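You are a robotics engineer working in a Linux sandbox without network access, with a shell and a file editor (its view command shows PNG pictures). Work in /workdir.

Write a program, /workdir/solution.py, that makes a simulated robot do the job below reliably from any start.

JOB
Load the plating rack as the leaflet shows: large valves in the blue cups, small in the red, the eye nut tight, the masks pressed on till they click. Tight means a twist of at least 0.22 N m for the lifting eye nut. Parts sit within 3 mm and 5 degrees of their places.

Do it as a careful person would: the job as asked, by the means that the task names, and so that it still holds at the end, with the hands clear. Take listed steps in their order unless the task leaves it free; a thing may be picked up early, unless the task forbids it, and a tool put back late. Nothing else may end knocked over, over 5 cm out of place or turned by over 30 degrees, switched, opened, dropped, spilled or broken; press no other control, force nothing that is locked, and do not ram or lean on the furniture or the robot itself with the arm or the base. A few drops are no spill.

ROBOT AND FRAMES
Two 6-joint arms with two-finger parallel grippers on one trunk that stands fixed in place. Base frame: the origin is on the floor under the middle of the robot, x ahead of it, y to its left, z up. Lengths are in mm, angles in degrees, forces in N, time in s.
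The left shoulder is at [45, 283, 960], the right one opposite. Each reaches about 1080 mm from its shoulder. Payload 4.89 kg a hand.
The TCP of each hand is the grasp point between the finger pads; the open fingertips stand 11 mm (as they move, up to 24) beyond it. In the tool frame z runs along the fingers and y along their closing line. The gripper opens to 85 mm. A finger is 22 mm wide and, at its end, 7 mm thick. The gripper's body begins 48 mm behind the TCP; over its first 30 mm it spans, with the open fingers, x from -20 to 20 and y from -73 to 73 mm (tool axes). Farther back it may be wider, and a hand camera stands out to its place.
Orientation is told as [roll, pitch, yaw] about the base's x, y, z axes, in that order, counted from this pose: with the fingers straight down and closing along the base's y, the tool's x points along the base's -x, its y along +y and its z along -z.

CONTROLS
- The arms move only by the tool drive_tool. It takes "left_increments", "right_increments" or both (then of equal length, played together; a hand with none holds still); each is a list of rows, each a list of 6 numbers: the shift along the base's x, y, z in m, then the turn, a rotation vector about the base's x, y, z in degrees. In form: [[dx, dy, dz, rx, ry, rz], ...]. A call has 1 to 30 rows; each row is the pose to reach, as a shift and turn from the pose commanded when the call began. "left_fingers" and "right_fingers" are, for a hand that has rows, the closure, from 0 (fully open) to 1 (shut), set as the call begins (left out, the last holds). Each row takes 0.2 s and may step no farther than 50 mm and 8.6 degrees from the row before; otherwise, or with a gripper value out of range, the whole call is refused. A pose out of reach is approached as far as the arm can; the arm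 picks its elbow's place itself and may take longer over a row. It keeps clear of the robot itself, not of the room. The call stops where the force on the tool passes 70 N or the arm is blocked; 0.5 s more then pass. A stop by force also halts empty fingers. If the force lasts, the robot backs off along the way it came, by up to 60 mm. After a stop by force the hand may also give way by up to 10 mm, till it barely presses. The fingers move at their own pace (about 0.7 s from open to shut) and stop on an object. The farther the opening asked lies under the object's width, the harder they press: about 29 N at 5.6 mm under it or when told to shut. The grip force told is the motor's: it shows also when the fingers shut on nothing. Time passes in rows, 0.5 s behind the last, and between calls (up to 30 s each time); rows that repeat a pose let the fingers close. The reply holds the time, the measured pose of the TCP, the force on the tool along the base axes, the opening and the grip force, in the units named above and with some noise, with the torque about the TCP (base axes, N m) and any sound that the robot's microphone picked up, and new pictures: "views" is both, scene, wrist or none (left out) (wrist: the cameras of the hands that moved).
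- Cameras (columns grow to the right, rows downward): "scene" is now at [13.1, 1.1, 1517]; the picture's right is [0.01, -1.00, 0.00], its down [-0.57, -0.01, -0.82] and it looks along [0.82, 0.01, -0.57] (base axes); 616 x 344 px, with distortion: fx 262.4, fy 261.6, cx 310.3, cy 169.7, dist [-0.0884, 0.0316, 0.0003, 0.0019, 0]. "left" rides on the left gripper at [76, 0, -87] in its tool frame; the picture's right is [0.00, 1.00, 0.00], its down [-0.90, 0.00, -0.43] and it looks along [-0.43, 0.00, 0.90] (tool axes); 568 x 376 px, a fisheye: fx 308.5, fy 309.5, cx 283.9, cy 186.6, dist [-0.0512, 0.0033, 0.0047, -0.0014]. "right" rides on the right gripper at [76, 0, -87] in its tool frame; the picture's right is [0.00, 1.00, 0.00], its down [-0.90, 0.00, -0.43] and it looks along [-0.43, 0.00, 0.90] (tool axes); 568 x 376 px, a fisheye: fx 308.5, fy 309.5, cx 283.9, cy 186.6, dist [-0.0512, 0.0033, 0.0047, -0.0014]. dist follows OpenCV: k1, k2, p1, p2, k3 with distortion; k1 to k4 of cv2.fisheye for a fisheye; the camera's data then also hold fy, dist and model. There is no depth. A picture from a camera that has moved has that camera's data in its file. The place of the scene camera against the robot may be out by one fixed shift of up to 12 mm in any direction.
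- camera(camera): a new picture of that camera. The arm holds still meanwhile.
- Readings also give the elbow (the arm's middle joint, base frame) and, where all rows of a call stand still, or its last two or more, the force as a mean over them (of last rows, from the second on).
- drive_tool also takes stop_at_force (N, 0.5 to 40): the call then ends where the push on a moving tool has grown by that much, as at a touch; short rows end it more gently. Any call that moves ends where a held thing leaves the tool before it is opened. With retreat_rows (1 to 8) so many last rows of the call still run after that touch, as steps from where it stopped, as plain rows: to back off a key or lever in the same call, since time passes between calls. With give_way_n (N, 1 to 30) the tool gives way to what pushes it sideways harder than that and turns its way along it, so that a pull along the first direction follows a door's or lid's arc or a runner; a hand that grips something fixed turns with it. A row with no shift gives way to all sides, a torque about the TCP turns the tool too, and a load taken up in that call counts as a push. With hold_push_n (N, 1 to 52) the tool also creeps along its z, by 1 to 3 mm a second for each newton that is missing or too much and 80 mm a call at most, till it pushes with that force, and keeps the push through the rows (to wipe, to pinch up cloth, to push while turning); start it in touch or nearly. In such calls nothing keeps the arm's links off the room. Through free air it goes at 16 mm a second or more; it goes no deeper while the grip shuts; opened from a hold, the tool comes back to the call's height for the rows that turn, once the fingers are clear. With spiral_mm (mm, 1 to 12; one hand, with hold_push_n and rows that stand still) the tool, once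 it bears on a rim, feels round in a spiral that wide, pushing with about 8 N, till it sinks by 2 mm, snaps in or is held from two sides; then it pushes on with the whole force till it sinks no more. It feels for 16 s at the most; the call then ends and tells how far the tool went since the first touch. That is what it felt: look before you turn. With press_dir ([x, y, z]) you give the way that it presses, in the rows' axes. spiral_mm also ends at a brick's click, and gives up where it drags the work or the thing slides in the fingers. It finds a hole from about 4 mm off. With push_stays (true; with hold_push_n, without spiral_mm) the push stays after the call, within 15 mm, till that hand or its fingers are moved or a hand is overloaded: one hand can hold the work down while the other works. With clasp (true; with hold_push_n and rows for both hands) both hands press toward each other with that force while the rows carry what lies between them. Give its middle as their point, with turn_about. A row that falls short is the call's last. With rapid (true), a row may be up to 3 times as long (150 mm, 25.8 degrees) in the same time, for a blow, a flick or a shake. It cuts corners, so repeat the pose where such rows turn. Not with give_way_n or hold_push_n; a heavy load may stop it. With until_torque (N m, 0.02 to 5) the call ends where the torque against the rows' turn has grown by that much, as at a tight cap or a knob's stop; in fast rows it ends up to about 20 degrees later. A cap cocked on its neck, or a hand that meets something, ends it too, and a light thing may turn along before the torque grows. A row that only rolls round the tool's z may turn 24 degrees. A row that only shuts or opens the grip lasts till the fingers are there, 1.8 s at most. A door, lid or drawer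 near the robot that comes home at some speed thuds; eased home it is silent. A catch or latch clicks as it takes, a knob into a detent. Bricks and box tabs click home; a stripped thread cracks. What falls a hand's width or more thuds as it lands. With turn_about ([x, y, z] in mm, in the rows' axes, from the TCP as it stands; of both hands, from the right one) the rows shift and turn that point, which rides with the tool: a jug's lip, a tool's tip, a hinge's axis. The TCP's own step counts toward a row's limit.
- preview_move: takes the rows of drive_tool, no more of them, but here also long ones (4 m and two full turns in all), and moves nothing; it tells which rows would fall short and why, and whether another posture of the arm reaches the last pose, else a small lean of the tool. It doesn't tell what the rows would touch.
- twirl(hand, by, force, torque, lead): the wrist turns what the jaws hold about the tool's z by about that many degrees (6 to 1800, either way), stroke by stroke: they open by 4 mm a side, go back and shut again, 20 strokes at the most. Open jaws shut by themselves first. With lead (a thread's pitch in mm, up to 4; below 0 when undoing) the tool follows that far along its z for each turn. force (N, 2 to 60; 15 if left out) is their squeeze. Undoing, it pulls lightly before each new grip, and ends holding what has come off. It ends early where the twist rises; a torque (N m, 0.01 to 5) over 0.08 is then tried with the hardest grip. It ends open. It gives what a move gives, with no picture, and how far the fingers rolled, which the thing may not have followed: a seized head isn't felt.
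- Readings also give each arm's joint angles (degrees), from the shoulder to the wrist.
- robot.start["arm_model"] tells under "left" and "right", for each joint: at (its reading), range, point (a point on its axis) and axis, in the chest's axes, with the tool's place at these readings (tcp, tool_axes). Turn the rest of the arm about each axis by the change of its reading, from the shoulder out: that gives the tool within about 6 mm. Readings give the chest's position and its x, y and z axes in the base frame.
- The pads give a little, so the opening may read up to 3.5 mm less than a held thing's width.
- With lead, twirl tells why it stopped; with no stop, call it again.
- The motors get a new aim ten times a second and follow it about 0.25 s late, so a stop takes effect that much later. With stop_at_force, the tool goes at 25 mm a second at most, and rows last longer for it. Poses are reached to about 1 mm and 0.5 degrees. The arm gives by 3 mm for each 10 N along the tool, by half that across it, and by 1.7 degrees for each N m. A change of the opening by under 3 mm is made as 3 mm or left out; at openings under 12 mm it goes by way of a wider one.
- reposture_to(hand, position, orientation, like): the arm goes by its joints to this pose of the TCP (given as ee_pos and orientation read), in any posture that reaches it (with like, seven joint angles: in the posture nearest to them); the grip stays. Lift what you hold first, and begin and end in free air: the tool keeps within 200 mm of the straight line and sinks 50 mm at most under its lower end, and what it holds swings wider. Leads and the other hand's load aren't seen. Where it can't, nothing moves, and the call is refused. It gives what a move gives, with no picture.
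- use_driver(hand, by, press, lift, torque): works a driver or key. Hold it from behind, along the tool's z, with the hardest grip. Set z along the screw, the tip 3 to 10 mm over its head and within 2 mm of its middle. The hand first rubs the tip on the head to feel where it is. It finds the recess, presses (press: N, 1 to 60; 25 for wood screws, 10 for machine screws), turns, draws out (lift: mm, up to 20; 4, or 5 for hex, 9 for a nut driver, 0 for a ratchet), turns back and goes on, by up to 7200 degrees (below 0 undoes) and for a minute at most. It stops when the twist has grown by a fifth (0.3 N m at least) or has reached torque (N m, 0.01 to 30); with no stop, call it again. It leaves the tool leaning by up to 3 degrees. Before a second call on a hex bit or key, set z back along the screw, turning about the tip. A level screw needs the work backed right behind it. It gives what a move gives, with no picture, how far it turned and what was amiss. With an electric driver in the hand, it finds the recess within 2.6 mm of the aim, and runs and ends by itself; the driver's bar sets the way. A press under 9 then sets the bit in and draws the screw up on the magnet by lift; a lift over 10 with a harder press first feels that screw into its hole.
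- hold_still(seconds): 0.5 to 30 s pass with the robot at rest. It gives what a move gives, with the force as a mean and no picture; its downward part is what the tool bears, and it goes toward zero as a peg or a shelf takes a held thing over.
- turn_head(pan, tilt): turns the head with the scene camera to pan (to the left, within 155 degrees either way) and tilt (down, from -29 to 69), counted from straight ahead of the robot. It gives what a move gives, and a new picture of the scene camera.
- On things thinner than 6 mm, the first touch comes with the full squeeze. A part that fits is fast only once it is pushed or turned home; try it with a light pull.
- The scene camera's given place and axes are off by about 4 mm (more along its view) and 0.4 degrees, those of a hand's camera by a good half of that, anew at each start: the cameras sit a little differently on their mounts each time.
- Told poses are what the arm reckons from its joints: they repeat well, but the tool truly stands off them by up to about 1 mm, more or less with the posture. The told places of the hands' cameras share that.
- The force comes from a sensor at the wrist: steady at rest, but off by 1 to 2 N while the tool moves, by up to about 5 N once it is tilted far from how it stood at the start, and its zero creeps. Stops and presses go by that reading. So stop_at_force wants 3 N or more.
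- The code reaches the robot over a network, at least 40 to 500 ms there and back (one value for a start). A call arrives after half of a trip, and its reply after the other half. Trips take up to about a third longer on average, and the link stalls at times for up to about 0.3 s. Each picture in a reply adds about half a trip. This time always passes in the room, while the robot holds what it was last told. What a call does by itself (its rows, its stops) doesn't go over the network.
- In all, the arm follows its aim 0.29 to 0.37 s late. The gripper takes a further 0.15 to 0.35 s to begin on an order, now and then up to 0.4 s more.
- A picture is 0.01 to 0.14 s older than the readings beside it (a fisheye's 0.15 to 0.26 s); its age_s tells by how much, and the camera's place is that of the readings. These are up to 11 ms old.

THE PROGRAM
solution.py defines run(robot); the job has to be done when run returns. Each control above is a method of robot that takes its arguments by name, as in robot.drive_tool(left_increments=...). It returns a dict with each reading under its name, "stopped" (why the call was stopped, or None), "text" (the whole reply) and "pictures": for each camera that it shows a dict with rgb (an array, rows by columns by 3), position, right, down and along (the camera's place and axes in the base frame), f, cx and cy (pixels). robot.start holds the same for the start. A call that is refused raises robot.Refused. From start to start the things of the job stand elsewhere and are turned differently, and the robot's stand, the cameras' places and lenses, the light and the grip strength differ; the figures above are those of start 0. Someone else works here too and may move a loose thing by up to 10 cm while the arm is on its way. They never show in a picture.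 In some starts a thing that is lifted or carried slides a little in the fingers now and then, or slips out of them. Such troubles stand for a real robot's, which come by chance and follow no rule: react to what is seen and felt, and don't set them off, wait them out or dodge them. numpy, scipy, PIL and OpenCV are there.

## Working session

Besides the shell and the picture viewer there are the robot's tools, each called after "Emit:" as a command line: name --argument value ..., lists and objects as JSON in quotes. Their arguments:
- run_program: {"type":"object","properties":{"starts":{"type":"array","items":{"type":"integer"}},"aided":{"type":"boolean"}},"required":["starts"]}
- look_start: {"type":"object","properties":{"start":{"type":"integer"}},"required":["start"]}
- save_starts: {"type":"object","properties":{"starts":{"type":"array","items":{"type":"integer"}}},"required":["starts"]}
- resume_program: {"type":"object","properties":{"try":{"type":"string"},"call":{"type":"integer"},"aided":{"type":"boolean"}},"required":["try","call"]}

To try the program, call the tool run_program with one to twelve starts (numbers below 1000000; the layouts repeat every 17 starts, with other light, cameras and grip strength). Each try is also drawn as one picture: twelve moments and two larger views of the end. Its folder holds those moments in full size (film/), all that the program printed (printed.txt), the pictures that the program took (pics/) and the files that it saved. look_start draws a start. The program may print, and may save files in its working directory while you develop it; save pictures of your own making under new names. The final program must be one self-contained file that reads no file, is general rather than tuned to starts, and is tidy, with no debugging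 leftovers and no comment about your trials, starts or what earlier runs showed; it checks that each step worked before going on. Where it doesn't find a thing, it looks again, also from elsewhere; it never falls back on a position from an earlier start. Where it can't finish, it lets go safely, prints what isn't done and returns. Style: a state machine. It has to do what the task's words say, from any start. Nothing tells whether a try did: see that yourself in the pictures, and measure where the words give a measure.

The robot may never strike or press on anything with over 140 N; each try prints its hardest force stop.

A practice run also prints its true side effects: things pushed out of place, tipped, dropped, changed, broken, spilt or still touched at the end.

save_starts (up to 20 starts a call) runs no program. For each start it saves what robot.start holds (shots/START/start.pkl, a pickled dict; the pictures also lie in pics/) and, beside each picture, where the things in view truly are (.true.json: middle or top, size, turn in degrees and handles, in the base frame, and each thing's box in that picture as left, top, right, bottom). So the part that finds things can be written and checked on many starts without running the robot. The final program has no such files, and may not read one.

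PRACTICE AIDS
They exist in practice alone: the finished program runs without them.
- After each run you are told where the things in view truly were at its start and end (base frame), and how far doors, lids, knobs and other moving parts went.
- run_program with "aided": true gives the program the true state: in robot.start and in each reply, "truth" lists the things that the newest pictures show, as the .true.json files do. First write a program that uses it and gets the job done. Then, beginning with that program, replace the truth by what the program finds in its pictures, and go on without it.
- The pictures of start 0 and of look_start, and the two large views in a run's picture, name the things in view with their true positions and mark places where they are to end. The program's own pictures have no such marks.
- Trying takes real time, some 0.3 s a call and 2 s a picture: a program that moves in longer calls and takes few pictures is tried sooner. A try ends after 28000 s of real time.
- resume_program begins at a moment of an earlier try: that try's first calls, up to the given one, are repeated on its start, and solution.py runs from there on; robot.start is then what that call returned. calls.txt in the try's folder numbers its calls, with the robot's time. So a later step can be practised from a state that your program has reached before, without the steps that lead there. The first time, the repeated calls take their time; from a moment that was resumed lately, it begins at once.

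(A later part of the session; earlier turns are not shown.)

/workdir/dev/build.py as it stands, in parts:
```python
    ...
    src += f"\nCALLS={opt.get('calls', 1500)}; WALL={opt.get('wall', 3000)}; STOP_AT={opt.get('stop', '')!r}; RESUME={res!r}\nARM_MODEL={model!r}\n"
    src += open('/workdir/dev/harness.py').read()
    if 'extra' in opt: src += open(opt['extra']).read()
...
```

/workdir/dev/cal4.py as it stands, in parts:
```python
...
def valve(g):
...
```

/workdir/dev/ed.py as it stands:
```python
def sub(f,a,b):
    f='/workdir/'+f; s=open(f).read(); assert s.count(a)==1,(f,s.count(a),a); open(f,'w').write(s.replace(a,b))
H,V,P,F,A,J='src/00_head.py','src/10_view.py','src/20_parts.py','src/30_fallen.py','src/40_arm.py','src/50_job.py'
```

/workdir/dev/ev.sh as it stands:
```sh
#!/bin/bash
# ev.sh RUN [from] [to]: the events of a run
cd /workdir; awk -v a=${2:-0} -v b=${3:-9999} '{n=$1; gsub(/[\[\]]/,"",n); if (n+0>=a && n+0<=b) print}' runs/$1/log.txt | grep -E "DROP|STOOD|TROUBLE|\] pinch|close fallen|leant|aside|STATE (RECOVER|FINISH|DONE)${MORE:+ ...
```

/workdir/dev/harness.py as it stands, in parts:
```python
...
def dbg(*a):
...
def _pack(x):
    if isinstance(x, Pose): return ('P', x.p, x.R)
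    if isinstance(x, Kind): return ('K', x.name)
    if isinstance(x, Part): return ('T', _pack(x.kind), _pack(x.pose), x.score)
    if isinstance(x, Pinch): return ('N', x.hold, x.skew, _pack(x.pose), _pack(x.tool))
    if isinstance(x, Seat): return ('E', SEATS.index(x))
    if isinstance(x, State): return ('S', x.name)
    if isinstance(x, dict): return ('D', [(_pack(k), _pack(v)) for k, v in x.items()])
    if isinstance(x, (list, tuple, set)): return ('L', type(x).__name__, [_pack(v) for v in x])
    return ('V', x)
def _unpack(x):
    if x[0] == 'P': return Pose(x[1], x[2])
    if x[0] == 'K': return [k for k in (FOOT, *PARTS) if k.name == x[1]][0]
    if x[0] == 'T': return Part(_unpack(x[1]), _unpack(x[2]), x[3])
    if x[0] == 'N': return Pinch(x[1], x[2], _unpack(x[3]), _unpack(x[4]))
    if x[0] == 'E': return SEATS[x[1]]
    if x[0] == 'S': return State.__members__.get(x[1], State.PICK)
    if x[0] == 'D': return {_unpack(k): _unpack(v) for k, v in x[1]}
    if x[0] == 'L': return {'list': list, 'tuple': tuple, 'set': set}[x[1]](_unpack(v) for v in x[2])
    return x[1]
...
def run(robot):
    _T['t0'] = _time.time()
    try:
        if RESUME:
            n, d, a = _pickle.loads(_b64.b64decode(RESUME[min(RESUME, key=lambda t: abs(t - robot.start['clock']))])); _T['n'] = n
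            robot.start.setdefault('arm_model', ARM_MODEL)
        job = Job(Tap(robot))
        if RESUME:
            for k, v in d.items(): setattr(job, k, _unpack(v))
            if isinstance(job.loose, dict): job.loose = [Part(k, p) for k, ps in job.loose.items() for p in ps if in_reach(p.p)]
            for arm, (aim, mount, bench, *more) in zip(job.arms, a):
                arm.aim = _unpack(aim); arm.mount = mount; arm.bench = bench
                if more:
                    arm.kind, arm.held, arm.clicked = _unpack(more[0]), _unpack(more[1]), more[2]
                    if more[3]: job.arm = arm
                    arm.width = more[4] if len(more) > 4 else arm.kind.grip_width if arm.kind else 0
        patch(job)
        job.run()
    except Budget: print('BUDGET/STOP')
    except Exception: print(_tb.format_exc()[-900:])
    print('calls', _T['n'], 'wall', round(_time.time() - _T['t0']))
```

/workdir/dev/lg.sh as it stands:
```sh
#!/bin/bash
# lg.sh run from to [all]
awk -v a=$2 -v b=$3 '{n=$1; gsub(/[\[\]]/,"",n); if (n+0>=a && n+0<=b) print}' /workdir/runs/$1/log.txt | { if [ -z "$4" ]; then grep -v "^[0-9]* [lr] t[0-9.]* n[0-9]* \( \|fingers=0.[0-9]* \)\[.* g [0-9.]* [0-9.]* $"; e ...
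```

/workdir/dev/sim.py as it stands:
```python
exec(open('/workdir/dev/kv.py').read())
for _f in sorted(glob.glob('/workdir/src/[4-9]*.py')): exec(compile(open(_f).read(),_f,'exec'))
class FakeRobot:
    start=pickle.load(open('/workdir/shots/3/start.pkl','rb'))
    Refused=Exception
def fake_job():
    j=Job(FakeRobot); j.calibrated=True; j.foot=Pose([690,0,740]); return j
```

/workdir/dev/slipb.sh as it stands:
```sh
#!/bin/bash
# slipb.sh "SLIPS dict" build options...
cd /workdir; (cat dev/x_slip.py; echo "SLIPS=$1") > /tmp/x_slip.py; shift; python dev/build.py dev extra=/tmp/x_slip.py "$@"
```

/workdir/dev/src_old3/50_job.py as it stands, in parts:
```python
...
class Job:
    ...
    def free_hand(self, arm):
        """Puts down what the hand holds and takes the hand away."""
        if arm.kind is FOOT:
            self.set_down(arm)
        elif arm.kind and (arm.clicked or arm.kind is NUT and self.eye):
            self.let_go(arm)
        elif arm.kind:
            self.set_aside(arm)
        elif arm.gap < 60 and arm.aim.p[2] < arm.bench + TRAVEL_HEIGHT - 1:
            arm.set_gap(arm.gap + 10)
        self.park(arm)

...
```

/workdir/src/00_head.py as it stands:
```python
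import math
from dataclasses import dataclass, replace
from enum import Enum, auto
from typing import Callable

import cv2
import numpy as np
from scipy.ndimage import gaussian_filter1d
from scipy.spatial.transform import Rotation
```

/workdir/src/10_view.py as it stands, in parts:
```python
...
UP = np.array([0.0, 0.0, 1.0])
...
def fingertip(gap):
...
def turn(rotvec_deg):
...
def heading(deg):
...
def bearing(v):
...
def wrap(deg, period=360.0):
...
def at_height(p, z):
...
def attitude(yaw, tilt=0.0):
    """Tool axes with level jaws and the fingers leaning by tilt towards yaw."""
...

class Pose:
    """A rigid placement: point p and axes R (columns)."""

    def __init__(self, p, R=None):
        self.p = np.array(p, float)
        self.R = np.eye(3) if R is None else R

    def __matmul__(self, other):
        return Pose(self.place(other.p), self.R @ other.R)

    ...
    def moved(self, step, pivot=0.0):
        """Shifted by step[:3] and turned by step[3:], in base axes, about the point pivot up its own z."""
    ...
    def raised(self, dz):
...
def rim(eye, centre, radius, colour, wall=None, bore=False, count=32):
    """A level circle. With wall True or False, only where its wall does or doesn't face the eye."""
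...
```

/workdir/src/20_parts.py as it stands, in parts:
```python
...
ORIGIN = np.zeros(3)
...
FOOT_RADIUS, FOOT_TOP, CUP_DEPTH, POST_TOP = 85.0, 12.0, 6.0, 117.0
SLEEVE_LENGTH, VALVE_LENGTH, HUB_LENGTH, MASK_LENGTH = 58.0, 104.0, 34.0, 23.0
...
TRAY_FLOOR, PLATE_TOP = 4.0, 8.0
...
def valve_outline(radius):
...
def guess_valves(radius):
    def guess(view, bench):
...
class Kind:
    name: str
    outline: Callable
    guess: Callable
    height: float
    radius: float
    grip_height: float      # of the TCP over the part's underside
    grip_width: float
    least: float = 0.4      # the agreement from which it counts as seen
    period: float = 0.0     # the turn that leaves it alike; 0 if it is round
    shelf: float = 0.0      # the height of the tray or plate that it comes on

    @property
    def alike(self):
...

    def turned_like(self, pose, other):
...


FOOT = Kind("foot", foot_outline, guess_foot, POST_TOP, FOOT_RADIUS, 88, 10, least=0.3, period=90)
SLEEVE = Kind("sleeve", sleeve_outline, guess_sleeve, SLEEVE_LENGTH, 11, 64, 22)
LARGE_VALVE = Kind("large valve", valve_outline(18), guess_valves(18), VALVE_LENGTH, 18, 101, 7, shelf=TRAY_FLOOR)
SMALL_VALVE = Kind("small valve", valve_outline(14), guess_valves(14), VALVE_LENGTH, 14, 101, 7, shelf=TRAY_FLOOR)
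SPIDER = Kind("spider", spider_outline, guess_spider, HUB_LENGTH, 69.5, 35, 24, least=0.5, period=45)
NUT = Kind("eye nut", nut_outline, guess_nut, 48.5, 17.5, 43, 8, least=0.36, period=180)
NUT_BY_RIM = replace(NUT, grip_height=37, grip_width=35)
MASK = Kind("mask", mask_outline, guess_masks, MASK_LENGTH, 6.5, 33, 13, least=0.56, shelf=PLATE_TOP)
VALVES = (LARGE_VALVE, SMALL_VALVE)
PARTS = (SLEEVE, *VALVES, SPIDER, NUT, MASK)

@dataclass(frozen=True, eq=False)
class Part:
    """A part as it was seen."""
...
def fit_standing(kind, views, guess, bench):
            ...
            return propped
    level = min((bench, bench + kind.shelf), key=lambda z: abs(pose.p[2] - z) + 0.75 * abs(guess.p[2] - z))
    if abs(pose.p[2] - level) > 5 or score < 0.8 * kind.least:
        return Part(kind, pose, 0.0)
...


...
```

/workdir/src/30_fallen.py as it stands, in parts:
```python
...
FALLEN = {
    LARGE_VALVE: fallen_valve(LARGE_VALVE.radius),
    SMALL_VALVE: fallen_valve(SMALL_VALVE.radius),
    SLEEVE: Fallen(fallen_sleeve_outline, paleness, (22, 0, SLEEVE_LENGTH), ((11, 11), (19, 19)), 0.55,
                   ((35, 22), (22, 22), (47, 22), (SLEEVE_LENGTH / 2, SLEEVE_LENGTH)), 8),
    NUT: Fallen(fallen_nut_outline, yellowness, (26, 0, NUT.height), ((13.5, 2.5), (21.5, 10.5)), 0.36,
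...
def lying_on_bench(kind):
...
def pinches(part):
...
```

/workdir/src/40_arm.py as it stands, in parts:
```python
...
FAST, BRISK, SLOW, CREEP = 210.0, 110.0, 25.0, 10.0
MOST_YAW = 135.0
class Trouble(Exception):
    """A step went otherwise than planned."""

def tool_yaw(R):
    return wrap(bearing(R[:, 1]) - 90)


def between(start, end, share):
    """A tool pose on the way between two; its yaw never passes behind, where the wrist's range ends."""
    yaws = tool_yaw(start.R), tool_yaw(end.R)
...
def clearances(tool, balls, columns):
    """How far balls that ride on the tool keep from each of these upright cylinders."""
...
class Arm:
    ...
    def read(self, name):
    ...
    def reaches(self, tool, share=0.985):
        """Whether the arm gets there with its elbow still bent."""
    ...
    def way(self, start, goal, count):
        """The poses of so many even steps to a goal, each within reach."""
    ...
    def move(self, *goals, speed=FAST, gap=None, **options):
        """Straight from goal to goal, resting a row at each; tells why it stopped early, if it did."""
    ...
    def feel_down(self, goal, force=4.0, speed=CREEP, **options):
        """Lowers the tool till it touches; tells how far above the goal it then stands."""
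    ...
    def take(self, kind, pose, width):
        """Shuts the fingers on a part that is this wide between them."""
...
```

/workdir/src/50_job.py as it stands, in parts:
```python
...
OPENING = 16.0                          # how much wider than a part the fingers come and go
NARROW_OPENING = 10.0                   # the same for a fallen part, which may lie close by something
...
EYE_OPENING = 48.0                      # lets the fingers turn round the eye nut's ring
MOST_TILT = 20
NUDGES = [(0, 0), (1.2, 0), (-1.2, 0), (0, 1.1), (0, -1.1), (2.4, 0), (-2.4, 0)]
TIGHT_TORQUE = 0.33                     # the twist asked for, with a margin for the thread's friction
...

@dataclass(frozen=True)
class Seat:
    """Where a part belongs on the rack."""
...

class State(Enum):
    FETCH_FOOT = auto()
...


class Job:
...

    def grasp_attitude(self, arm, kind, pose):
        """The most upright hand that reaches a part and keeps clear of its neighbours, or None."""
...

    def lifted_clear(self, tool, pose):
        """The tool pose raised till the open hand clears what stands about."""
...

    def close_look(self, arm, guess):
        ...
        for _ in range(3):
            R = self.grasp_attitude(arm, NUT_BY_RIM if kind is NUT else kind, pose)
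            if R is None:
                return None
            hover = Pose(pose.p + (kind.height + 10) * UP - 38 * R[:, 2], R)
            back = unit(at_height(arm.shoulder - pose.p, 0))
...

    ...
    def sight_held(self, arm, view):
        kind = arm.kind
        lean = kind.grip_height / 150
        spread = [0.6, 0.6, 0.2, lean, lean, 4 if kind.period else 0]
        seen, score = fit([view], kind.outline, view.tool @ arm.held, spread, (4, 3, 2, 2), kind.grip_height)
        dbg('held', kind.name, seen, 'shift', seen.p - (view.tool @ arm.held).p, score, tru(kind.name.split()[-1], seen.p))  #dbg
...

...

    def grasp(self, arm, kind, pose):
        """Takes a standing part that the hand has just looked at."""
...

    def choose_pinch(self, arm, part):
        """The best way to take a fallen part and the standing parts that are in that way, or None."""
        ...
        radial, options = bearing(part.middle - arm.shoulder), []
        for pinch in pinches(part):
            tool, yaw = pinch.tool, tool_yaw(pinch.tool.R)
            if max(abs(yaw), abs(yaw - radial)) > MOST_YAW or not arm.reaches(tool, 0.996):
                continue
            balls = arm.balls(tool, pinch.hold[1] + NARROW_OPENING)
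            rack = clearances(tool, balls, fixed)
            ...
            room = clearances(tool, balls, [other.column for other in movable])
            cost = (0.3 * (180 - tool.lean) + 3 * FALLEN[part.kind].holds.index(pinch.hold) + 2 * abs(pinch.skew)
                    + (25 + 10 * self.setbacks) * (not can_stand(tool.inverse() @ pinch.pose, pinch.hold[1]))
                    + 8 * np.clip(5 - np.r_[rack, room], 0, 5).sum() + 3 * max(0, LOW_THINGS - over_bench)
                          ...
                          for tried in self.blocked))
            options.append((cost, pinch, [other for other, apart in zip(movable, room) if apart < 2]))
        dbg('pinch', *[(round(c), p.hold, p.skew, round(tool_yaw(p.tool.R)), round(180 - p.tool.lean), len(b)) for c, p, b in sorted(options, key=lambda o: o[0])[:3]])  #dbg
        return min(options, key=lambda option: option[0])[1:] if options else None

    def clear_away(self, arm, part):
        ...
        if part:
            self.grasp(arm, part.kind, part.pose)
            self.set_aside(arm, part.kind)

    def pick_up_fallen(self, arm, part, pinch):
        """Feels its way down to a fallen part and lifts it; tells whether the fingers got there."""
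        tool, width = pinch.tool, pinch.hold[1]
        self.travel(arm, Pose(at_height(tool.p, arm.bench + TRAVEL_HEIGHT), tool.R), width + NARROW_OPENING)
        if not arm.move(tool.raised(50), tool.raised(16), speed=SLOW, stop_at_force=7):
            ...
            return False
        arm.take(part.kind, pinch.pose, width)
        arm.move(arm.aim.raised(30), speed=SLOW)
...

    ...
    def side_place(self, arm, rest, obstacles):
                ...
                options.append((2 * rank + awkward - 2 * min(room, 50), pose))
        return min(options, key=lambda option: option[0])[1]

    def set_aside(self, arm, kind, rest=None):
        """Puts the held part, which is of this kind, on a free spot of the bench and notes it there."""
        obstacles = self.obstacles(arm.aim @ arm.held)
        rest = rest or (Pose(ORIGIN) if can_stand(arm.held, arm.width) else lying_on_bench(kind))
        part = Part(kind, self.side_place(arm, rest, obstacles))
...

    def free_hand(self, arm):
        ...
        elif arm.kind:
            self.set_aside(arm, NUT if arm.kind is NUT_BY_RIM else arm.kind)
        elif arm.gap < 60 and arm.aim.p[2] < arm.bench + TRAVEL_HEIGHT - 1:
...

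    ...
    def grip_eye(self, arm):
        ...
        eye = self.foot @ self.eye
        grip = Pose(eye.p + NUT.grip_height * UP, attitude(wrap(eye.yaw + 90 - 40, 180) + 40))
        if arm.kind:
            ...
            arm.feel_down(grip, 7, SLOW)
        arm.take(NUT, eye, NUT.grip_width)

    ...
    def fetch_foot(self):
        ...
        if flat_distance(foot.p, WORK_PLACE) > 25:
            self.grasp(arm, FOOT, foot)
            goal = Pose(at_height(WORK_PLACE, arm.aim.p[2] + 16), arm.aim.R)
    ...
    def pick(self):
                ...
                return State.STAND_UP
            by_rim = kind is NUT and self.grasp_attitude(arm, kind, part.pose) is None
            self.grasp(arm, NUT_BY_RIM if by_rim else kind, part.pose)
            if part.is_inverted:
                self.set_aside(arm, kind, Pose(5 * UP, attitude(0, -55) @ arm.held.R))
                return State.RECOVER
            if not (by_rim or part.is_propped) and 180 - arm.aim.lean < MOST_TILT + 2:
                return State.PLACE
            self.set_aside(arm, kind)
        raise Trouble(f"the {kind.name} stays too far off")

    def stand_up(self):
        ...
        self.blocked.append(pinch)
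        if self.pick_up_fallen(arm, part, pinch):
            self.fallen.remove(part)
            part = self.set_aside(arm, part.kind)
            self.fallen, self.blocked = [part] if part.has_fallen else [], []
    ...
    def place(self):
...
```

```bash
cd /workdir; python - <<'EOF'
exec(open('/workdir/dev/ed.py').read())
sub(P,'''    level = min((bench, bench + kind.shelf), key=lambda z: abs(pose.p[2] - z) + 0.75 * abs(guess.p[2] - z))
''','''    halfway = bench + kind.shelf / 2
    level = bench + kind.shelf * (pose.p[2] > halfway - (2 if guess.p[2] > halfway else 0.5))
''')
sub(P,'''    grip_height: float      # of the TCP over the part's underside
    grip_width: float
''','''    hold: Hold
''')
sub(P,'''@dataclass(frozen=True)
class Kind:''','''class Hold(NamedTuple):
    """A height over a part's underside at which it is gripped, and its width there."""
    height: float
    width: float


@dataclass(frozen=True)
class Kind:''')
sub(P,'''FOOT = Kind("foot", foot_outline, guess_foot, POST_TOP, FOOT_RADIUS, 88, 10, least=0.3, period=90)
SLEEVE = Kind("sleeve", sleeve_outline, guess_sleeve, SLEEVE_LENGTH, 11, 64, 22)
LARGE_VALVE = Kind("large valve", valve_outline(18), guess_valves(18), VALVE_LENGTH, 18, 101, 7, shelf=TRAY_FLOOR)
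SMALL_VALVE = Kind("small valve", valve_outline(14), guess_valves(14), VALVE_LENGTH, 14, 101, 7, shelf=TRAY_FLOOR)
SPIDER = Kind("spider", spider_outline, guess_spider, HUB_LENGTH, 69.5, 35, 24, least=0.5, period=45)
NUT = Kind("eye nut", nut_outline, guess_nut, 48.5, 17.5, 43, 8, least=0.36, period=180)
NUT_BY_RIM = replace(NUT, grip_height=37, grip_width=35)
MASK = Kind("mask", mask_outline, guess_masks, MASK_LENGTH, 6.5, 33, 13, least=0.56, shelf=PLATE_TOP)
''','''def valve(name, radius):
    return Kind(name, valve_outline(radius), guess_valves(radius), VALVE_LENGTH, radius, Hold(101, 7), shelf=TRAY_FLOOR)


FOOT = Kind("foot", foot_outline, guess_foot, POST_TOP, FOOT_RADIUS, Hold(88, 10), least=0.3, period=90)
SLEEVE = Kind("sleeve", sleeve_outline, guess_sleeve, SLEEVE_LENGTH, 11, Hold(64, 22))
LARGE_VALVE, SMALL_VALVE = valve("large valve", 18), valve("small valve", 14)
SPIDER = Kind("spider", spider_outline, guess_spider, HUB_LENGTH, 69.5, Hold(35, 24), least=0.5, period=45)
NUT = Kind("eye nut", nut_outline, guess_nut, 48.5, 17.5, Hold(43, 8), least=0.36, period=180)
MASK = Kind("mask", mask_outline, guess_masks, MASK_LENGTH, 6.5, Hold(33, 13), least=0.56, shelf=PLATE_TOP)
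''')
sub(H,'from dataclasses import dataclass, replace','from dataclasses import dataclass')
sub(H,'from typing import Callable','from typing import Callable, NamedTuple')
s=open('/workdir/'+F).read()
i=s.index('@dataclass(frozen=True, eq=False)\nclass Pinch')
s=s[:i]+'''# ---------------------------------------------------------------- ways to take a part

MOST_TILT = 20              # of a hand that fits a part to the rack
BY_RIM = Hold(37, 35)       # of the eye nut's ring


@dataclass(frozen=True, eq=False)
class Pinch:
    """A way to take a part between level jaws, which turn it by skew as they shut."""
    part: Part
    hold: Hold
    skew: float
    tool: Pose

    @property
    def pose(self):
        """The part's, once the jaws have shut."""
        return self.part.pose.moved(np.r_[ORIGIN, self.skew * UP], self.hold.height)

    @property
    def yaw(self):
        return tool_yaw(self.tool.R)

    @property
    def tilt(self):
        return 180 - self.tool.lean

    @property
    def is_final(self):
        """Whether the part can go to its seat in this grip."""
        most_tilt = 0 if self.part.kind is NUT else MOST_TILT
        return self.hold == self.part.kind.hold and self.tilt < most_tilt + 1 and not (self.skew or self.part.is_propped)


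def standing_pinches(part, radial):
    """A round part is taken from about the radial bearing; the nut's ring by its faces or by its rim."""
    ways = [(part.kind.hold, 0, radial + by) for by in range(-90, 91, 15)]
    if part.kind is NUT:
        ways = [(NUT.hold, skew, part.pose.yaw + skew + by) for skew in (0, -15, 15, -30, 30) for by in (-90, 90)]
        ways += [(BY_RIM, skew, part.pose.yaw + skew + by) for skew in (0, -10, 10) for by in (0, 180)]
    return [Pinch(part, hold, skew, Pose(part.pose.place(hold.height * UP), attitude(yaw, tilt)))
            for hold, skew, yaw in ways for tilt in range(0, 51, 5)]


def lying_pinches(part):
    fallen = FALLEN[part.kind]
    for hold in map(Hold._make, fallen.holds):
        by_ends = hold.width == part.kind.height
        for skew in (0,) if by_ends else (0, -20, 20):
            for yaw in (bearing(part.pose.R[:, 2]) + skew + 90 * by_ends + flip for flip in (0, 180)):
                for tilt in range(-55, 56, 5):
                    R = attitude(yaw, tilt)
                    lowest_corner = 11 * abs(R[2, 0]) - fingertip(hold.width) * R[2, 2]
                    shift = (lowest_corner - fallen.bite) * UP - 0.2 * tilt * heading(yaw)
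                    yield Pinch(part, hold, skew, Pose(part.pose.place(hold.height * UP) + shift, R))
'''
open('/workdir/'+F,'w').write(s)
sub(A,'''def tool_yaw(R):
    return wrap(bearing(R[:, 1]) - 90)


''','')
sub(V,'''class Pose:
''','''def tool_yaw(R):
    return wrap(bearing(R[:, 1]) - 90)


class Pose:
''')
sub(J,'MOST_TILT = 20\n','')
s=open('/workdir/'+J).read()
a=s.index('    def grasp_attitude('); b=s.index('    def lifted_clear(')
s=s[:a]+'''    def choose_grasp(self, arm, part):
        """The most upright way to take a standing part that keeps clear of its neighbours, or None."""
        radial = bearing(part.pose.p - arm.shoulder)
        liked, obstacles, options = radial + wrap(75 * self.setbacks, 180), self.obstacles(part.pose), []
        for pinch in standing_pinches(part, radial):
            ends = [pinch.tool, pinch.tool.raised(140 if pinch.is_final else 40)]
            if abs(pinch.yaw) < MOST_YAW and all(arm.reaches(tool, 0.996) for tool in ends):
                room = clearances(pinch.tool, arm.balls(pinch.tool, pinch.hold.width + OPENING), obstacles)
                cost = (pinch.tilt + 0.5 * abs(pinch.skew) + 0.03 * abs(pinch.yaw - liked) + 5 * (not pinch.is_final)
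                        + 25 * (not all(map(arm.reaches, ends))) + 6 * np.clip(6 - room, 0, None).sum())
                options.append((cost, pinch))
        dbg('attitude', *[(round(c), tuple(p.hold), p.skew, round(p.yaw), round(p.tilt)) for c, p in sorted(options, key=lambda o: o[0])[:1]])  #dbg
        return cheapest(options)

'''+s[b:]
open('/workdir/'+J,'w').write(s)
sub(J,'''            R = self.grasp_attitude(arm, NUT_BY_RIM if kind is NUT else kind, pose)
            if R is None:
                return None
''','''            pinch = self.choose_grasp(arm, Part(kind, pose))
            if not pinch:
                return None
            R = attitude(wrap(pose.yaw, 180)) if kind is NUT and pinch.is_final else pinch.tool.R
''')
s=open('/workdir/'+J).read()
a=s.index('    def grasp(self'); b=s.index('    def choose_pinch(')
s=s[:a]+'''    def grasp(self, arm, part):
        """Takes a standing part that the hand has just looked at; tells in which way."""
        kind, pinch = part.kind, self.choose_grasp(arm, part)
        if not pinch:
            raise Trouble(f"the {kind.name} is out of reach")
        over = pinch.tool.raised(kind.height + 30 - pinch.hold.height)
        arm.move(Pose(at_height(over.p, max(over.p[2], arm.aim.p[2])), over.R), over, speed=BRISK,
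                 gap=pinch.hold.width + abs(pinch.skew) / 2 + OPENING * (2 if kind is FOOT else 1))
        if arm.feel_down(pinch.tool, 7, SLOW) > 2:
            raise Trouble(f"the fingers met something over the {kind.name}")
        arm.take(kind, pinch.pose, pinch.hold.width)
        arm.held.p[1] = 0
        arm.move(arm.aim.raised(16), speed=SLOW)
        return pinch

'''+s[b:]
open('/workdir/'+J,'w').write(s)
sub(J,'''        for pinch in pinches(part):
            tool, yaw = pinch.tool, tool_yaw(pinch.tool.R)
            if max(abs(yaw), abs(yaw - radial)) > MOST_YAW or not arm.reaches(tool, 0.996):
                continue
            balls = arm.balls(tool, pinch.hold[1] + NARROW_OPENING)''','''        for pinch in lying_pinches(part):
            tool, width = pinch.tool, pinch.hold.width
            if max(abs(pinch.yaw), abs(pinch.yaw - radial)) > MOST_YAW or not arm.reaches(tool, 0.996):
                continue
            balls = arm.balls(tool, width + NARROW_OPENING)''')
sub(J,'cost = (0.3 * (180 - tool.lean) + 3','cost = (0.3 * pinch.tilt + 3')
sub(J,'pinch.pose, pinch.hold[1]))','pinch.pose, width))')
sub(J,'''            options.append((cost, pinch, [other for other, apart in zip(movable, room) if apart < 2]))
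        dbg('pinch', *[(round(c), p.hold, p.skew, round(tool_yaw(p.tool.R)), round(180 - p.tool.lean), len(b)) for c, p, b in sorted(options, key=lambda o: o[0])[:3]])  #dbg
        return min(options, key=lambda option: option[0])[1:] if options else None
''','''            options.append((cost, (pinch, [other for other, apart in zip(movable, room) if apart < 2])))
        dbg('pinch', *[(round(c), tuple(p.hold), p.skew, round(p.yaw), round(p.tilt), len(b)) for c, (p, b) in sorted(options, key=lambda o: o[0])[:3]])  #dbg
        return cheapest(options)
''')
sub(J,'''            self.grasp(arm, part.kind, part.pose)
''','''            self.grasp(arm, part)
''')
sub(J,'''    def pick_up_fallen(self, arm, part, pinch):''','''    def pick_up_fallen(self, arm, pinch):''')
sub(J,'tool, width = pinch.tool, pinch.hold[1]\n        self.travel','tool, width = pinch.tool, pinch.hold.width\n        self.travel')
sub(J,'arm.take(part.kind, pinch.pose, width)','arm.take(pinch.part.kind, pinch.pose, width)')
sub(J,'self.pick_up_fallen(arm, part, pinch)','self.pick_up_fallen(arm, pinch)')
sub(J,'        return min(options, key=lambda option: option[0])[1]\n','        return cheapest(options)\n')
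sub(J,'''    def set_aside(self, arm, kind, rest=None):
        """Puts the held part, which is of this kind, on a free spot of the bench and notes it there."""
        obstacles = self.obstacles(arm.aim @ arm.held)
''','''    def set_aside(self, arm, rest=None):
        """Puts the held part on a free spot of the bench, standing if it can, and notes it there."""
        kind, obstacles = arm.kind, self.obstacles(arm.aim @ arm.held)
''')
sub(J,'self.set_aside(arm, NUT if arm.kind is NUT_BY_RIM else arm.kind)','self.set_aside(arm)')
sub(J,'''            self.grasp(arm, part)
            self.set_aside(arm, part.kind)''','''            self.grasp(arm, part)
            self.set_aside(arm)''')
sub(J,'part = self.set_aside(arm, part.kind)','part = self.set_aside(arm)')
sub(J,'''            by_rim = kind is NUT and self.grasp_attitude(arm, kind, part.pose) is None
            self.grasp(arm, NUT_BY_RIM if by_rim else kind, part.pose)
            if part.is_inverted:
                self.set_aside(arm, kind, Pose(5 * UP, attitude(0, -55) @ arm.held.R))
                return State.RECOVER
            if not (by_rim or part.is_propped) and 180 - arm.aim.lean < MOST_TILT + 2:
                return State.PLACE
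            self.set_aside(arm, kind)
''','''            pinch = self.grasp(arm, part)
            if part.is_inverted:
                self.set_aside(arm, Pose(5 * UP, attitude(0, -55) @ arm.held.R))
                return State.RECOVER
            if pinch.is_final:
                return State.PLACE
            self.set_aside(arm)
''')
sub(J,'self.grasp(arm, FOOT, foot)','self.grasp(arm, seen)')
sub(J,'''        lean = kind.grip_height / 150''','''        lean = kind.hold.height / 150''')
sub(J,'(4, 3, 2, 2), kind.grip_height)','(4, 3, 2, 2), kind.hold.height)')
sub(J,'NUT.grip_height','NUT.hold.height')
sub(J,'NUT.grip_width','NUT.hold.width')
sub(J,'''class State(Enum):''','''def cheapest(options):
    """The best of these pairs of a cost and a choice, or None."""
    return min(options, key=lambda option: option[0])[1] if options else None


class State(Enum):''')
sub('dev/harness.py',"return ('N', x.hold, x.skew, _pack(x.pose), _pack(x.tool))","return ('N', _pack(x.part), tuple(x.hold), x.skew, _pack(x.tool))")
sub('dev/harness.py',"return Pinch(x[1], x[2], _unpack(x[3]), _unpack(x[4]))","return Pinch(_unpack(x[1]), Hold(*x[2]), x[3], _unpack(x[4]))")
sub('dev/harness.py',"arm.kind.grip_width","arm.kind.hold.width")
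EOF
grep -n "grip_\|NUT_BY\|grasp_att" src/* dev/harness.py dev/x_slip.py
cat > /tmp/t.py <<'EOF'
exec(open('/workdir/dev/sim.py').read())
import time
j=fake_job(); arm=j.arms[0]
def s(p): return None if p is None else (tuple(p.hold),p.skew,round(p.yaw),round(p.tilt),bool(p.is_final))
for x,y,yaw in ((1081,-230,150),(1014,-346,19),(1002,-329,4),(909,-361,142),(959,-357,-13),(981,-333,-26),(1057,-331,24),(1047,-298,-6),(675,-280,0),(675,-280,90),(675,-280,45),(1090,-260,120),(1090,-260,160),(1100,-300,70)):
    t=time.time(); print((x,y,yaw),s(j.choose_grasp(arm,Part(NUT,Pose([x,y,740],turn(yaw*UP))))),round(time.time()-t,2))
for k,x,y,z in ((SLEEVE,1028,-304,740),(SLEEVE,950,-315,740),(SPIDER,990,-185,740),(SPIDER,1007,-184,740),(MASK,885,-146,748),(MASK,835,-155,748),(FOOT,940,3,740),(FOOT,861,3,740)):
    j.calibrated=k is not FOOT; print(k.name,(x,y),s(j.choose_grasp(arm,Part(k,Pose([x,y,z])))))
j.calibrated=True
for x,y in ((981,214),(930,309),(823,158)): print('valve',(x,y),s(j.choose_grasp(j.arms[1],Part(SMALL_VALVE,Pose([x,y,744])))))
print(s(j.choose_pinch(arm,Part(MASK,Pose([760,-217,740],turn(-97*UP))@lying_on_bench(MASK)))[0]))
EOF
python /tmp/t.py
```

```text
src/50_job.py:507:    def grip_eye(self, arm):
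src/50_job.py:618:            self.grip_eye(arm)
dev/harness.py:35:                print(_T['n'], h[0], f"t{r['clock']} n{n}", ' '.join(f"{k.replace(h+'_','')[:7]}={round(v,2) if isinstance(v,float) else v}" for k, v in o.items()), r[h + '_ee_pos'], r[h + '_orientation'], 'F', r[h + '_force'], 'Tz', r[h + '_ft_torque'][2], 'g', r[h + '_finger_gap'], r[h + '_grip_force'], (r['stopped'] or '')[:70], *[e[:200] for e in extra], file=open('log.txt', 'a'))
attitude (61, (43, 8), -30, 30, 40)
(1081, -230, 150) ((43, 8), -30, 30, 40, False) 0.01
attitude (20, (37, 35), 0, 19, 15)
(1014, -346, 19) ((37, 35), 0, 19, 15, False) 0.02
attitude (15, (37, 35), 0, 4, 10)
(1002, -329, 4) ((37, 35), 0, 4, 10, False) 0.02
attitude (1, (43, 8), 0, 52, 0)
(909, -361, 142) ((43, 8), 0, 52, 0, True) 0.03
attitude (6, (37, 35), 0, -13, 0)
(959, -357, -13) ((37, 35), 0, -13, 0, False) 0.03
attitude (11, (37, 35), 0, -26, 5)
(981, -333, -26) ((37, 35), 0, -26, 5, False) 0.02
attitude (31, (37, 35), 0, 24, 25)
(1057, -331, 24) ((37, 35), 0, 24, 25, False) 0.01
attitude (30, (37, 35), 0, -6, 25)
(1047, -298, -6) ((37, 35), 0, -6, 25, False) 0.01
attitude (2, (43, 8), 0, 90, 0)
(675, -280, 0) ((43, 8), 0, 90, 0, True) 0.04
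attitude (0, (43, 8), 0, 0, 0)
(675, -280, 90) ((43, 8), 0, 0, 0, True) 0.03
attitude (2, (43, 8), 0, -45, 0)
(675, -280, 45) ((43, 8), 0, -45, 0, True) 0.03
attitude (51, (43, 8), 0, 30, 45)
(1090, -260, 120) ((43, 8), 0, 30, 45, False) 0.01
attitude (56, (37, 35), 10, -10, 45)
(1090, -260, 160) ((37, 35), 10, -10, 45, False) 0.01
attitude (58, (43, 8), 15, -5, 45)
(1100, -300, 70) ((43, 8), 15, -5, 45, False) 0.01
attitude (30, (64, 22), 0, 7, 25)
sleeve (1028, -304) ((64, 22), 0, 7, 25, False)
attitude (5, (64, 22), 0, 7, 5)
sleeve (950, -315) ((64, 22), 0, 7, 5, True)
attitude (20, (35, 24), 0, 14, 20)
spider (990, -185) ((35, 24), 0, 14, 20, True)
attitude (20, (35, 24), 0, 14, 20)
spider (1007, -184) ((35, 24), 0, 14, 20, True)
attitude (0, (33, 13), 0, 18, 0)
mask (885, -146) ((33, 13), 0, 18, 0, True)
attitude (0, (33, 13), 0, 19, 0)
mask (835, -155) ((33, 13), 0, 19, 0, True)
attitude (30, (88, 10), 0, 26, 25)
foot (940, 3) ((88, 10), 0, 26, 25, False)
attitude (10, (88, 10), 0, 28, 10)
foot (861, 3) ((88, 10), 0, 28, 10, True)
attitude (20, (101, 7), 0, -13, 20)
valve (981, 214) ((101, 7), 0, -13, 20, True)
attitude (5, (101, 7), 0, -7, 5)
valve (930, 309) ((101, 7), 0, -7, 5, True)
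attitude (0, (101, 7), 0, -19, 0)
valve (823, 158) ((101, 7), 0, -19, 0, True)
pinch (10, (17.5, 13), 0, 83, 35, 0) (14, (17.5, 13), 0, -97, 45, 0) (15, (17.5, 13), 0, -97, 50, 0)
((17.5, 13), 0, 83, 35, False)
```

```bash
cd /workdir; python dev/build.py final; python -m pyflakes solution.py 2>&1 | head; python -m pylint -E solution.py 2>&1 | grep -v cv2 | head; awk 'length>120 {print FNR": "length}' solution.py; grep -n "is_final" -A4 src/30_fallen.py | head; dev/slipb.sh "{499:{0:0.3},606:{1:0.5}}" calls=420 wall=1200 stop=5
```

```text
1780 lines
python3.13: No module named pyflakes
python3.13: No module named pylint
883: 121
188:    def is_final(self):
189-        """Whether the part can go to its seat in this grip."""
190-        most_tilt = 0 if self.part.kind is NUT else MOST_TILT
191-        return self.hold == self.part.kind.hold and self.tilt < most_tilt + 1 and not (self.skew or self.part.is_propped)
192-
1921 lines
```

```bash
cd /workdir; python - <<'EOF'
exec(open('/workdir/dev/ed.py').read())
sub(F,'''        most_tilt = 0 if self.part.kind is NUT else MOST_TILT
        return self.hold == self.part.kind.hold and self.tilt < most_tilt + 1 and not (self.skew or self.part.is_propped)
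''','''        is_upright = self.tilt < (0 if self.part.kind is NUT else MOST_TILT) + 1
        return is_upright and self.hold == self.part.kind.hold and not (self.skew or self.part.is_propped)
''')
EOF
cat > dev/names.py <<'EOF'
"""undefined and unused global names, and attributes never defined"""
import ast,builtins,symtable,re
src=open('/workdir/solution.py').read(); top=symtable.symtable(src,'s','exec')
g={s.get_name() for s in top.get_symbols() if s.is_assigned() or s.is_imported() or s.is_namespace()}
used=set()
def walk(t):
    for s in t.get_symbols():
        if s.is_referenced() and (t is top or s.is_global()):
            used.add(s.get_name())
            if s.get_name() not in g and not hasattr(builtins,s.get_name()): print('undefined',s.get_name(),t.get_name())
        if t is not top and t.get_type()=='function' and s.is_local() and not s.is_referenced() and s.get_name()not in('_','self','.0') and not any(s.get_name() in [x.get_name() for x in c.get_symbols()] for c in t.get_children()): print('unused local',s.get_name(),t.get_name())
    for c in t.get_children(): walk(c)
walk(top); print('unused',g-used)
tree=ast.parse(src); attrs={n.attr for n in ast.walk(tree) if isinstance(n,ast.Attribute) and isinstance(n.ctx,ast.Load)}
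defs={n.name for c in ast.walk(tree) if isinstance(c,ast.ClassDef) for n in c.body if isinstance(n,ast.FunctionDef)}
print('unused methods',{d for d in defs-attrs if not d.startswith('__')})
EOF
python dev/build.py final; python dev/names.py; dev/slipb.sh "{499:{0:0.3},606:{1:0.5}}" calls=420 wall=1200 stop=5
```

```text
1780 lines
unused local name genexpr
unused local radius wire
unused local colour wire
unused local out wire
unused local pose agreement
unused local outline fit
unused local x lambda
unused local image turned_guesses
unused local pattern turned_guesses
unused local z turned_guesses
unused local bench guess_masks
unused local top shows_hollow
unused local pattern find_bars
unused local feature find_bars
unused local standing find_fallen
unused local radial standing_pinches
unused local start way
unused local goal way
unused local stemlike survey_fallen
unused local but obstacles
unused local score sight_held
unused {'run', 'DARK', 'STEM_TOP'}
unused methods set()
1921 lines
```

Emit:
run_program --starts '[0,1]' --aided true

```text
start 0: the program ran to its end; ended at 741 s after 420 calls; force stops 0; side effects: pl sleeve is still touched; picture: runs/025_start0/film.png
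truly, at the start (base frame, mm): plating rack foot middle [861.0, 9.0, 798.0], turned -91.0 degrees; unplated intake valve middle [851.0, 328.0, 796.0], turned -62.0 degrees; unplated exhaust valve middle [903.0, 233.0, 796.0], turned -62.0 degrees; unplated intake valve middle [930.0, 309.0, 796.0], turned -62.0 degrees; unplated exhaust valve middle [877.0, 281.0, 796.0], turned -62.0 degrees; unplated intake valve middle [929.0, 186.0, 796.0], turned -62.0 degrees; unplated exhaust valve middle [904.0, 357.0, 796.0], turned -62.0 degrees; unplated intake valve middle [956.0, 262.0, 796.0], turned -62.0 degrees; unplated exhaust valve middle [981.0, 214.0, 796.0], turned -62.0 degrees; spacer sleeve middle [935.0, -350.0, 769.0], turned -72.0 degrees; stem spider middle [967.0, -179.0, 757.0], turned -88.0 degrees; tip mask middle [835.0, -155.0, 759.0], turned -90.0 degrees; tip mask middle [844.0, -204.0, 759.0], turned -98.0 degrees; tip mask middle [845.0, -242.0, 759.0], turned -121.0 degrees; tip mask middle [833.0, -286.0, 759.0], turned -92.0 degrees; tip mask middle [877.0, -144.0, 759.0], turned -95.0 degrees
truly, at the end (base frame, mm): plating rack foot middle [687.0, 0.0, 798.0], turned -94.0 degrees; unplated intake valve middle [851.0, 328.0, 796.0], turned -62.0 degrees; unplated exhaust valve middle [903.0, 233.0, 796.0], turned -62.0 degrees; unplated intake valve middle [930.0, 309.0, 796.0], turned -62.0 degrees; unplated exhaust valve middle [877.0, 281.0, 796.0], turned -62.0 degrees; unplated intake valve middle [929.0, 186.0, 796.0], turned -62.0 degrees; unplated exhaust valve middle [904.0, 357.0, 796.0], turned -62.0 degrees; unplated intake valve middle [956.0, 262.0, 796.0], turned -62.0 degrees; unplated exhaust valve middle [981.0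, 214.0, 796.0], turned -62.0 degrees; spacer sleeve middle [675.0, -489.0, 769.0], turned -145.0 degrees; stem spider middle [967.0, -179.0, 757.0], turned -88.0 degrees; tip mask middle [835.0, -155.0, 759.0], turned -90.0 degrees; tip mask middle [676.0, -209.0, 751.0], turned -49.0 degrees; tip mask middle [676.0, -349.0, 751.0], turned -151.0 degrees; tip mask middle [833.0, -286.0, 759.0], turned -92.0 degrees; tip mask middle [877.0, -144.0, 759.0], turned -95.0 degrees
PLACE: let go on purpose
STAND_UP: the fingers met something over the mask
STAND_UP: the fingers met something over the mask
STAND_UP: the fingers met something over the mask
BUDGET/STOP
calls 421 wall 897

start 1: the program ran to its end; ended at 697 s after 342 calls; force stops 0; side effects: none; picture: runs/025_start1/film.png
truly, at the start (base frame, mm): plating rack foot middle [863.0, 8.0, 798.0], turned -86.0 degrees; unplated intake valve middle [825.0, 320.0, 796.0], turned -91.0 degrees; unplated exhaust valve middle [824.0, 212.0, 796.0], turned -91.0 degrees; unplated intake valve middle [884.0, 265.0, 796.0], turned -91.0 degrees; unplated exhaust valve middle [824.0, 266.0, 796.0], turned -91.0 degrees; unplated intake valve middle [823.0, 158.0, 796.0], turned -91.0 degrees; unplated exhaust valve middle [885.0, 319.0, 796.0], turned -91.0 degrees; unplated intake valve middle [884.0, 211.0, 796.0], turned -91.0 degrees; unplated exhaust valve middle [883.0, 157.0, 796.0], turned -91.0 degrees; spacer sleeve middle [950.0, -315.0, 769.0], turned -107.0 degrees; stem spider middle [990.0, -185.0, 757.0], turned -80.0 degrees; tip mask middle [835.0, -155.0, 759.0], turned -90.0 degrees; tip mask middle [835.0, -195.0, 759.0], turned -90.0 degrees; tip mask middle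 [825.0, -229.0, 759.0], turned -86.0 degrees; tip mask middle [825.0, -276.0, 759.0], turned -96.0 degrees; tip mask middle [882.0, -160.0, 759.0], turned -96.0 degrees
truly, at the end (base frame, mm): plating rack foot middle [647.0, 76.0, 798.0], turned -87.0 degrees; unplated intake valve middle [621.0, 130.0, 804.0], turned -102.0 degrees; unplated exhaust valve middle [824.0, 212.0, 796.0], turned -91.0 degrees; unplated intake valve middle [593.0, 51.0, 804.0], turned -100.0 degrees; unplated exhaust valve middle [824.0, 266.0, 796.0], turned -91.0 degrees; unplated intake valve middle [673.0, 22.0, 804.0], turned -27.0 degrees; unplated exhaust valve middle [885.0, 319.0, 796.0], turned -91.0 degrees; unplated intake valve middle [701.0, 102.0, 804.0], turned -172.0 degrees; unplated exhaust valve middle [883.0, 157.0, 796.0], turned -91.0 degrees; spacer sleeve middle [647.0, 76.0, 781.0], turned -94.0 degrees; stem spider middle [990.0, -185.0, 757.0], turned -80.0 degrees; tip mask middle [835.0, -155.0, 759.0], turned -90.0 degrees; tip mask middle [835.0, -195.0, 759.0], turned -90.0 degrees; tip mask middle [825.0, -276.0, 759.0], turned -96.0 degrees; tip mask middle [882.0, -160.0, 759.0], turned -96.0 degrees; tip mask middle [875.0, -195.0, 759.0], turned -90.0 degrees
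PLACE: let go on purpose
STAND_UP: the part has slipped out of the fingers
BUDGET/STOP
calls 342 wall 938
```

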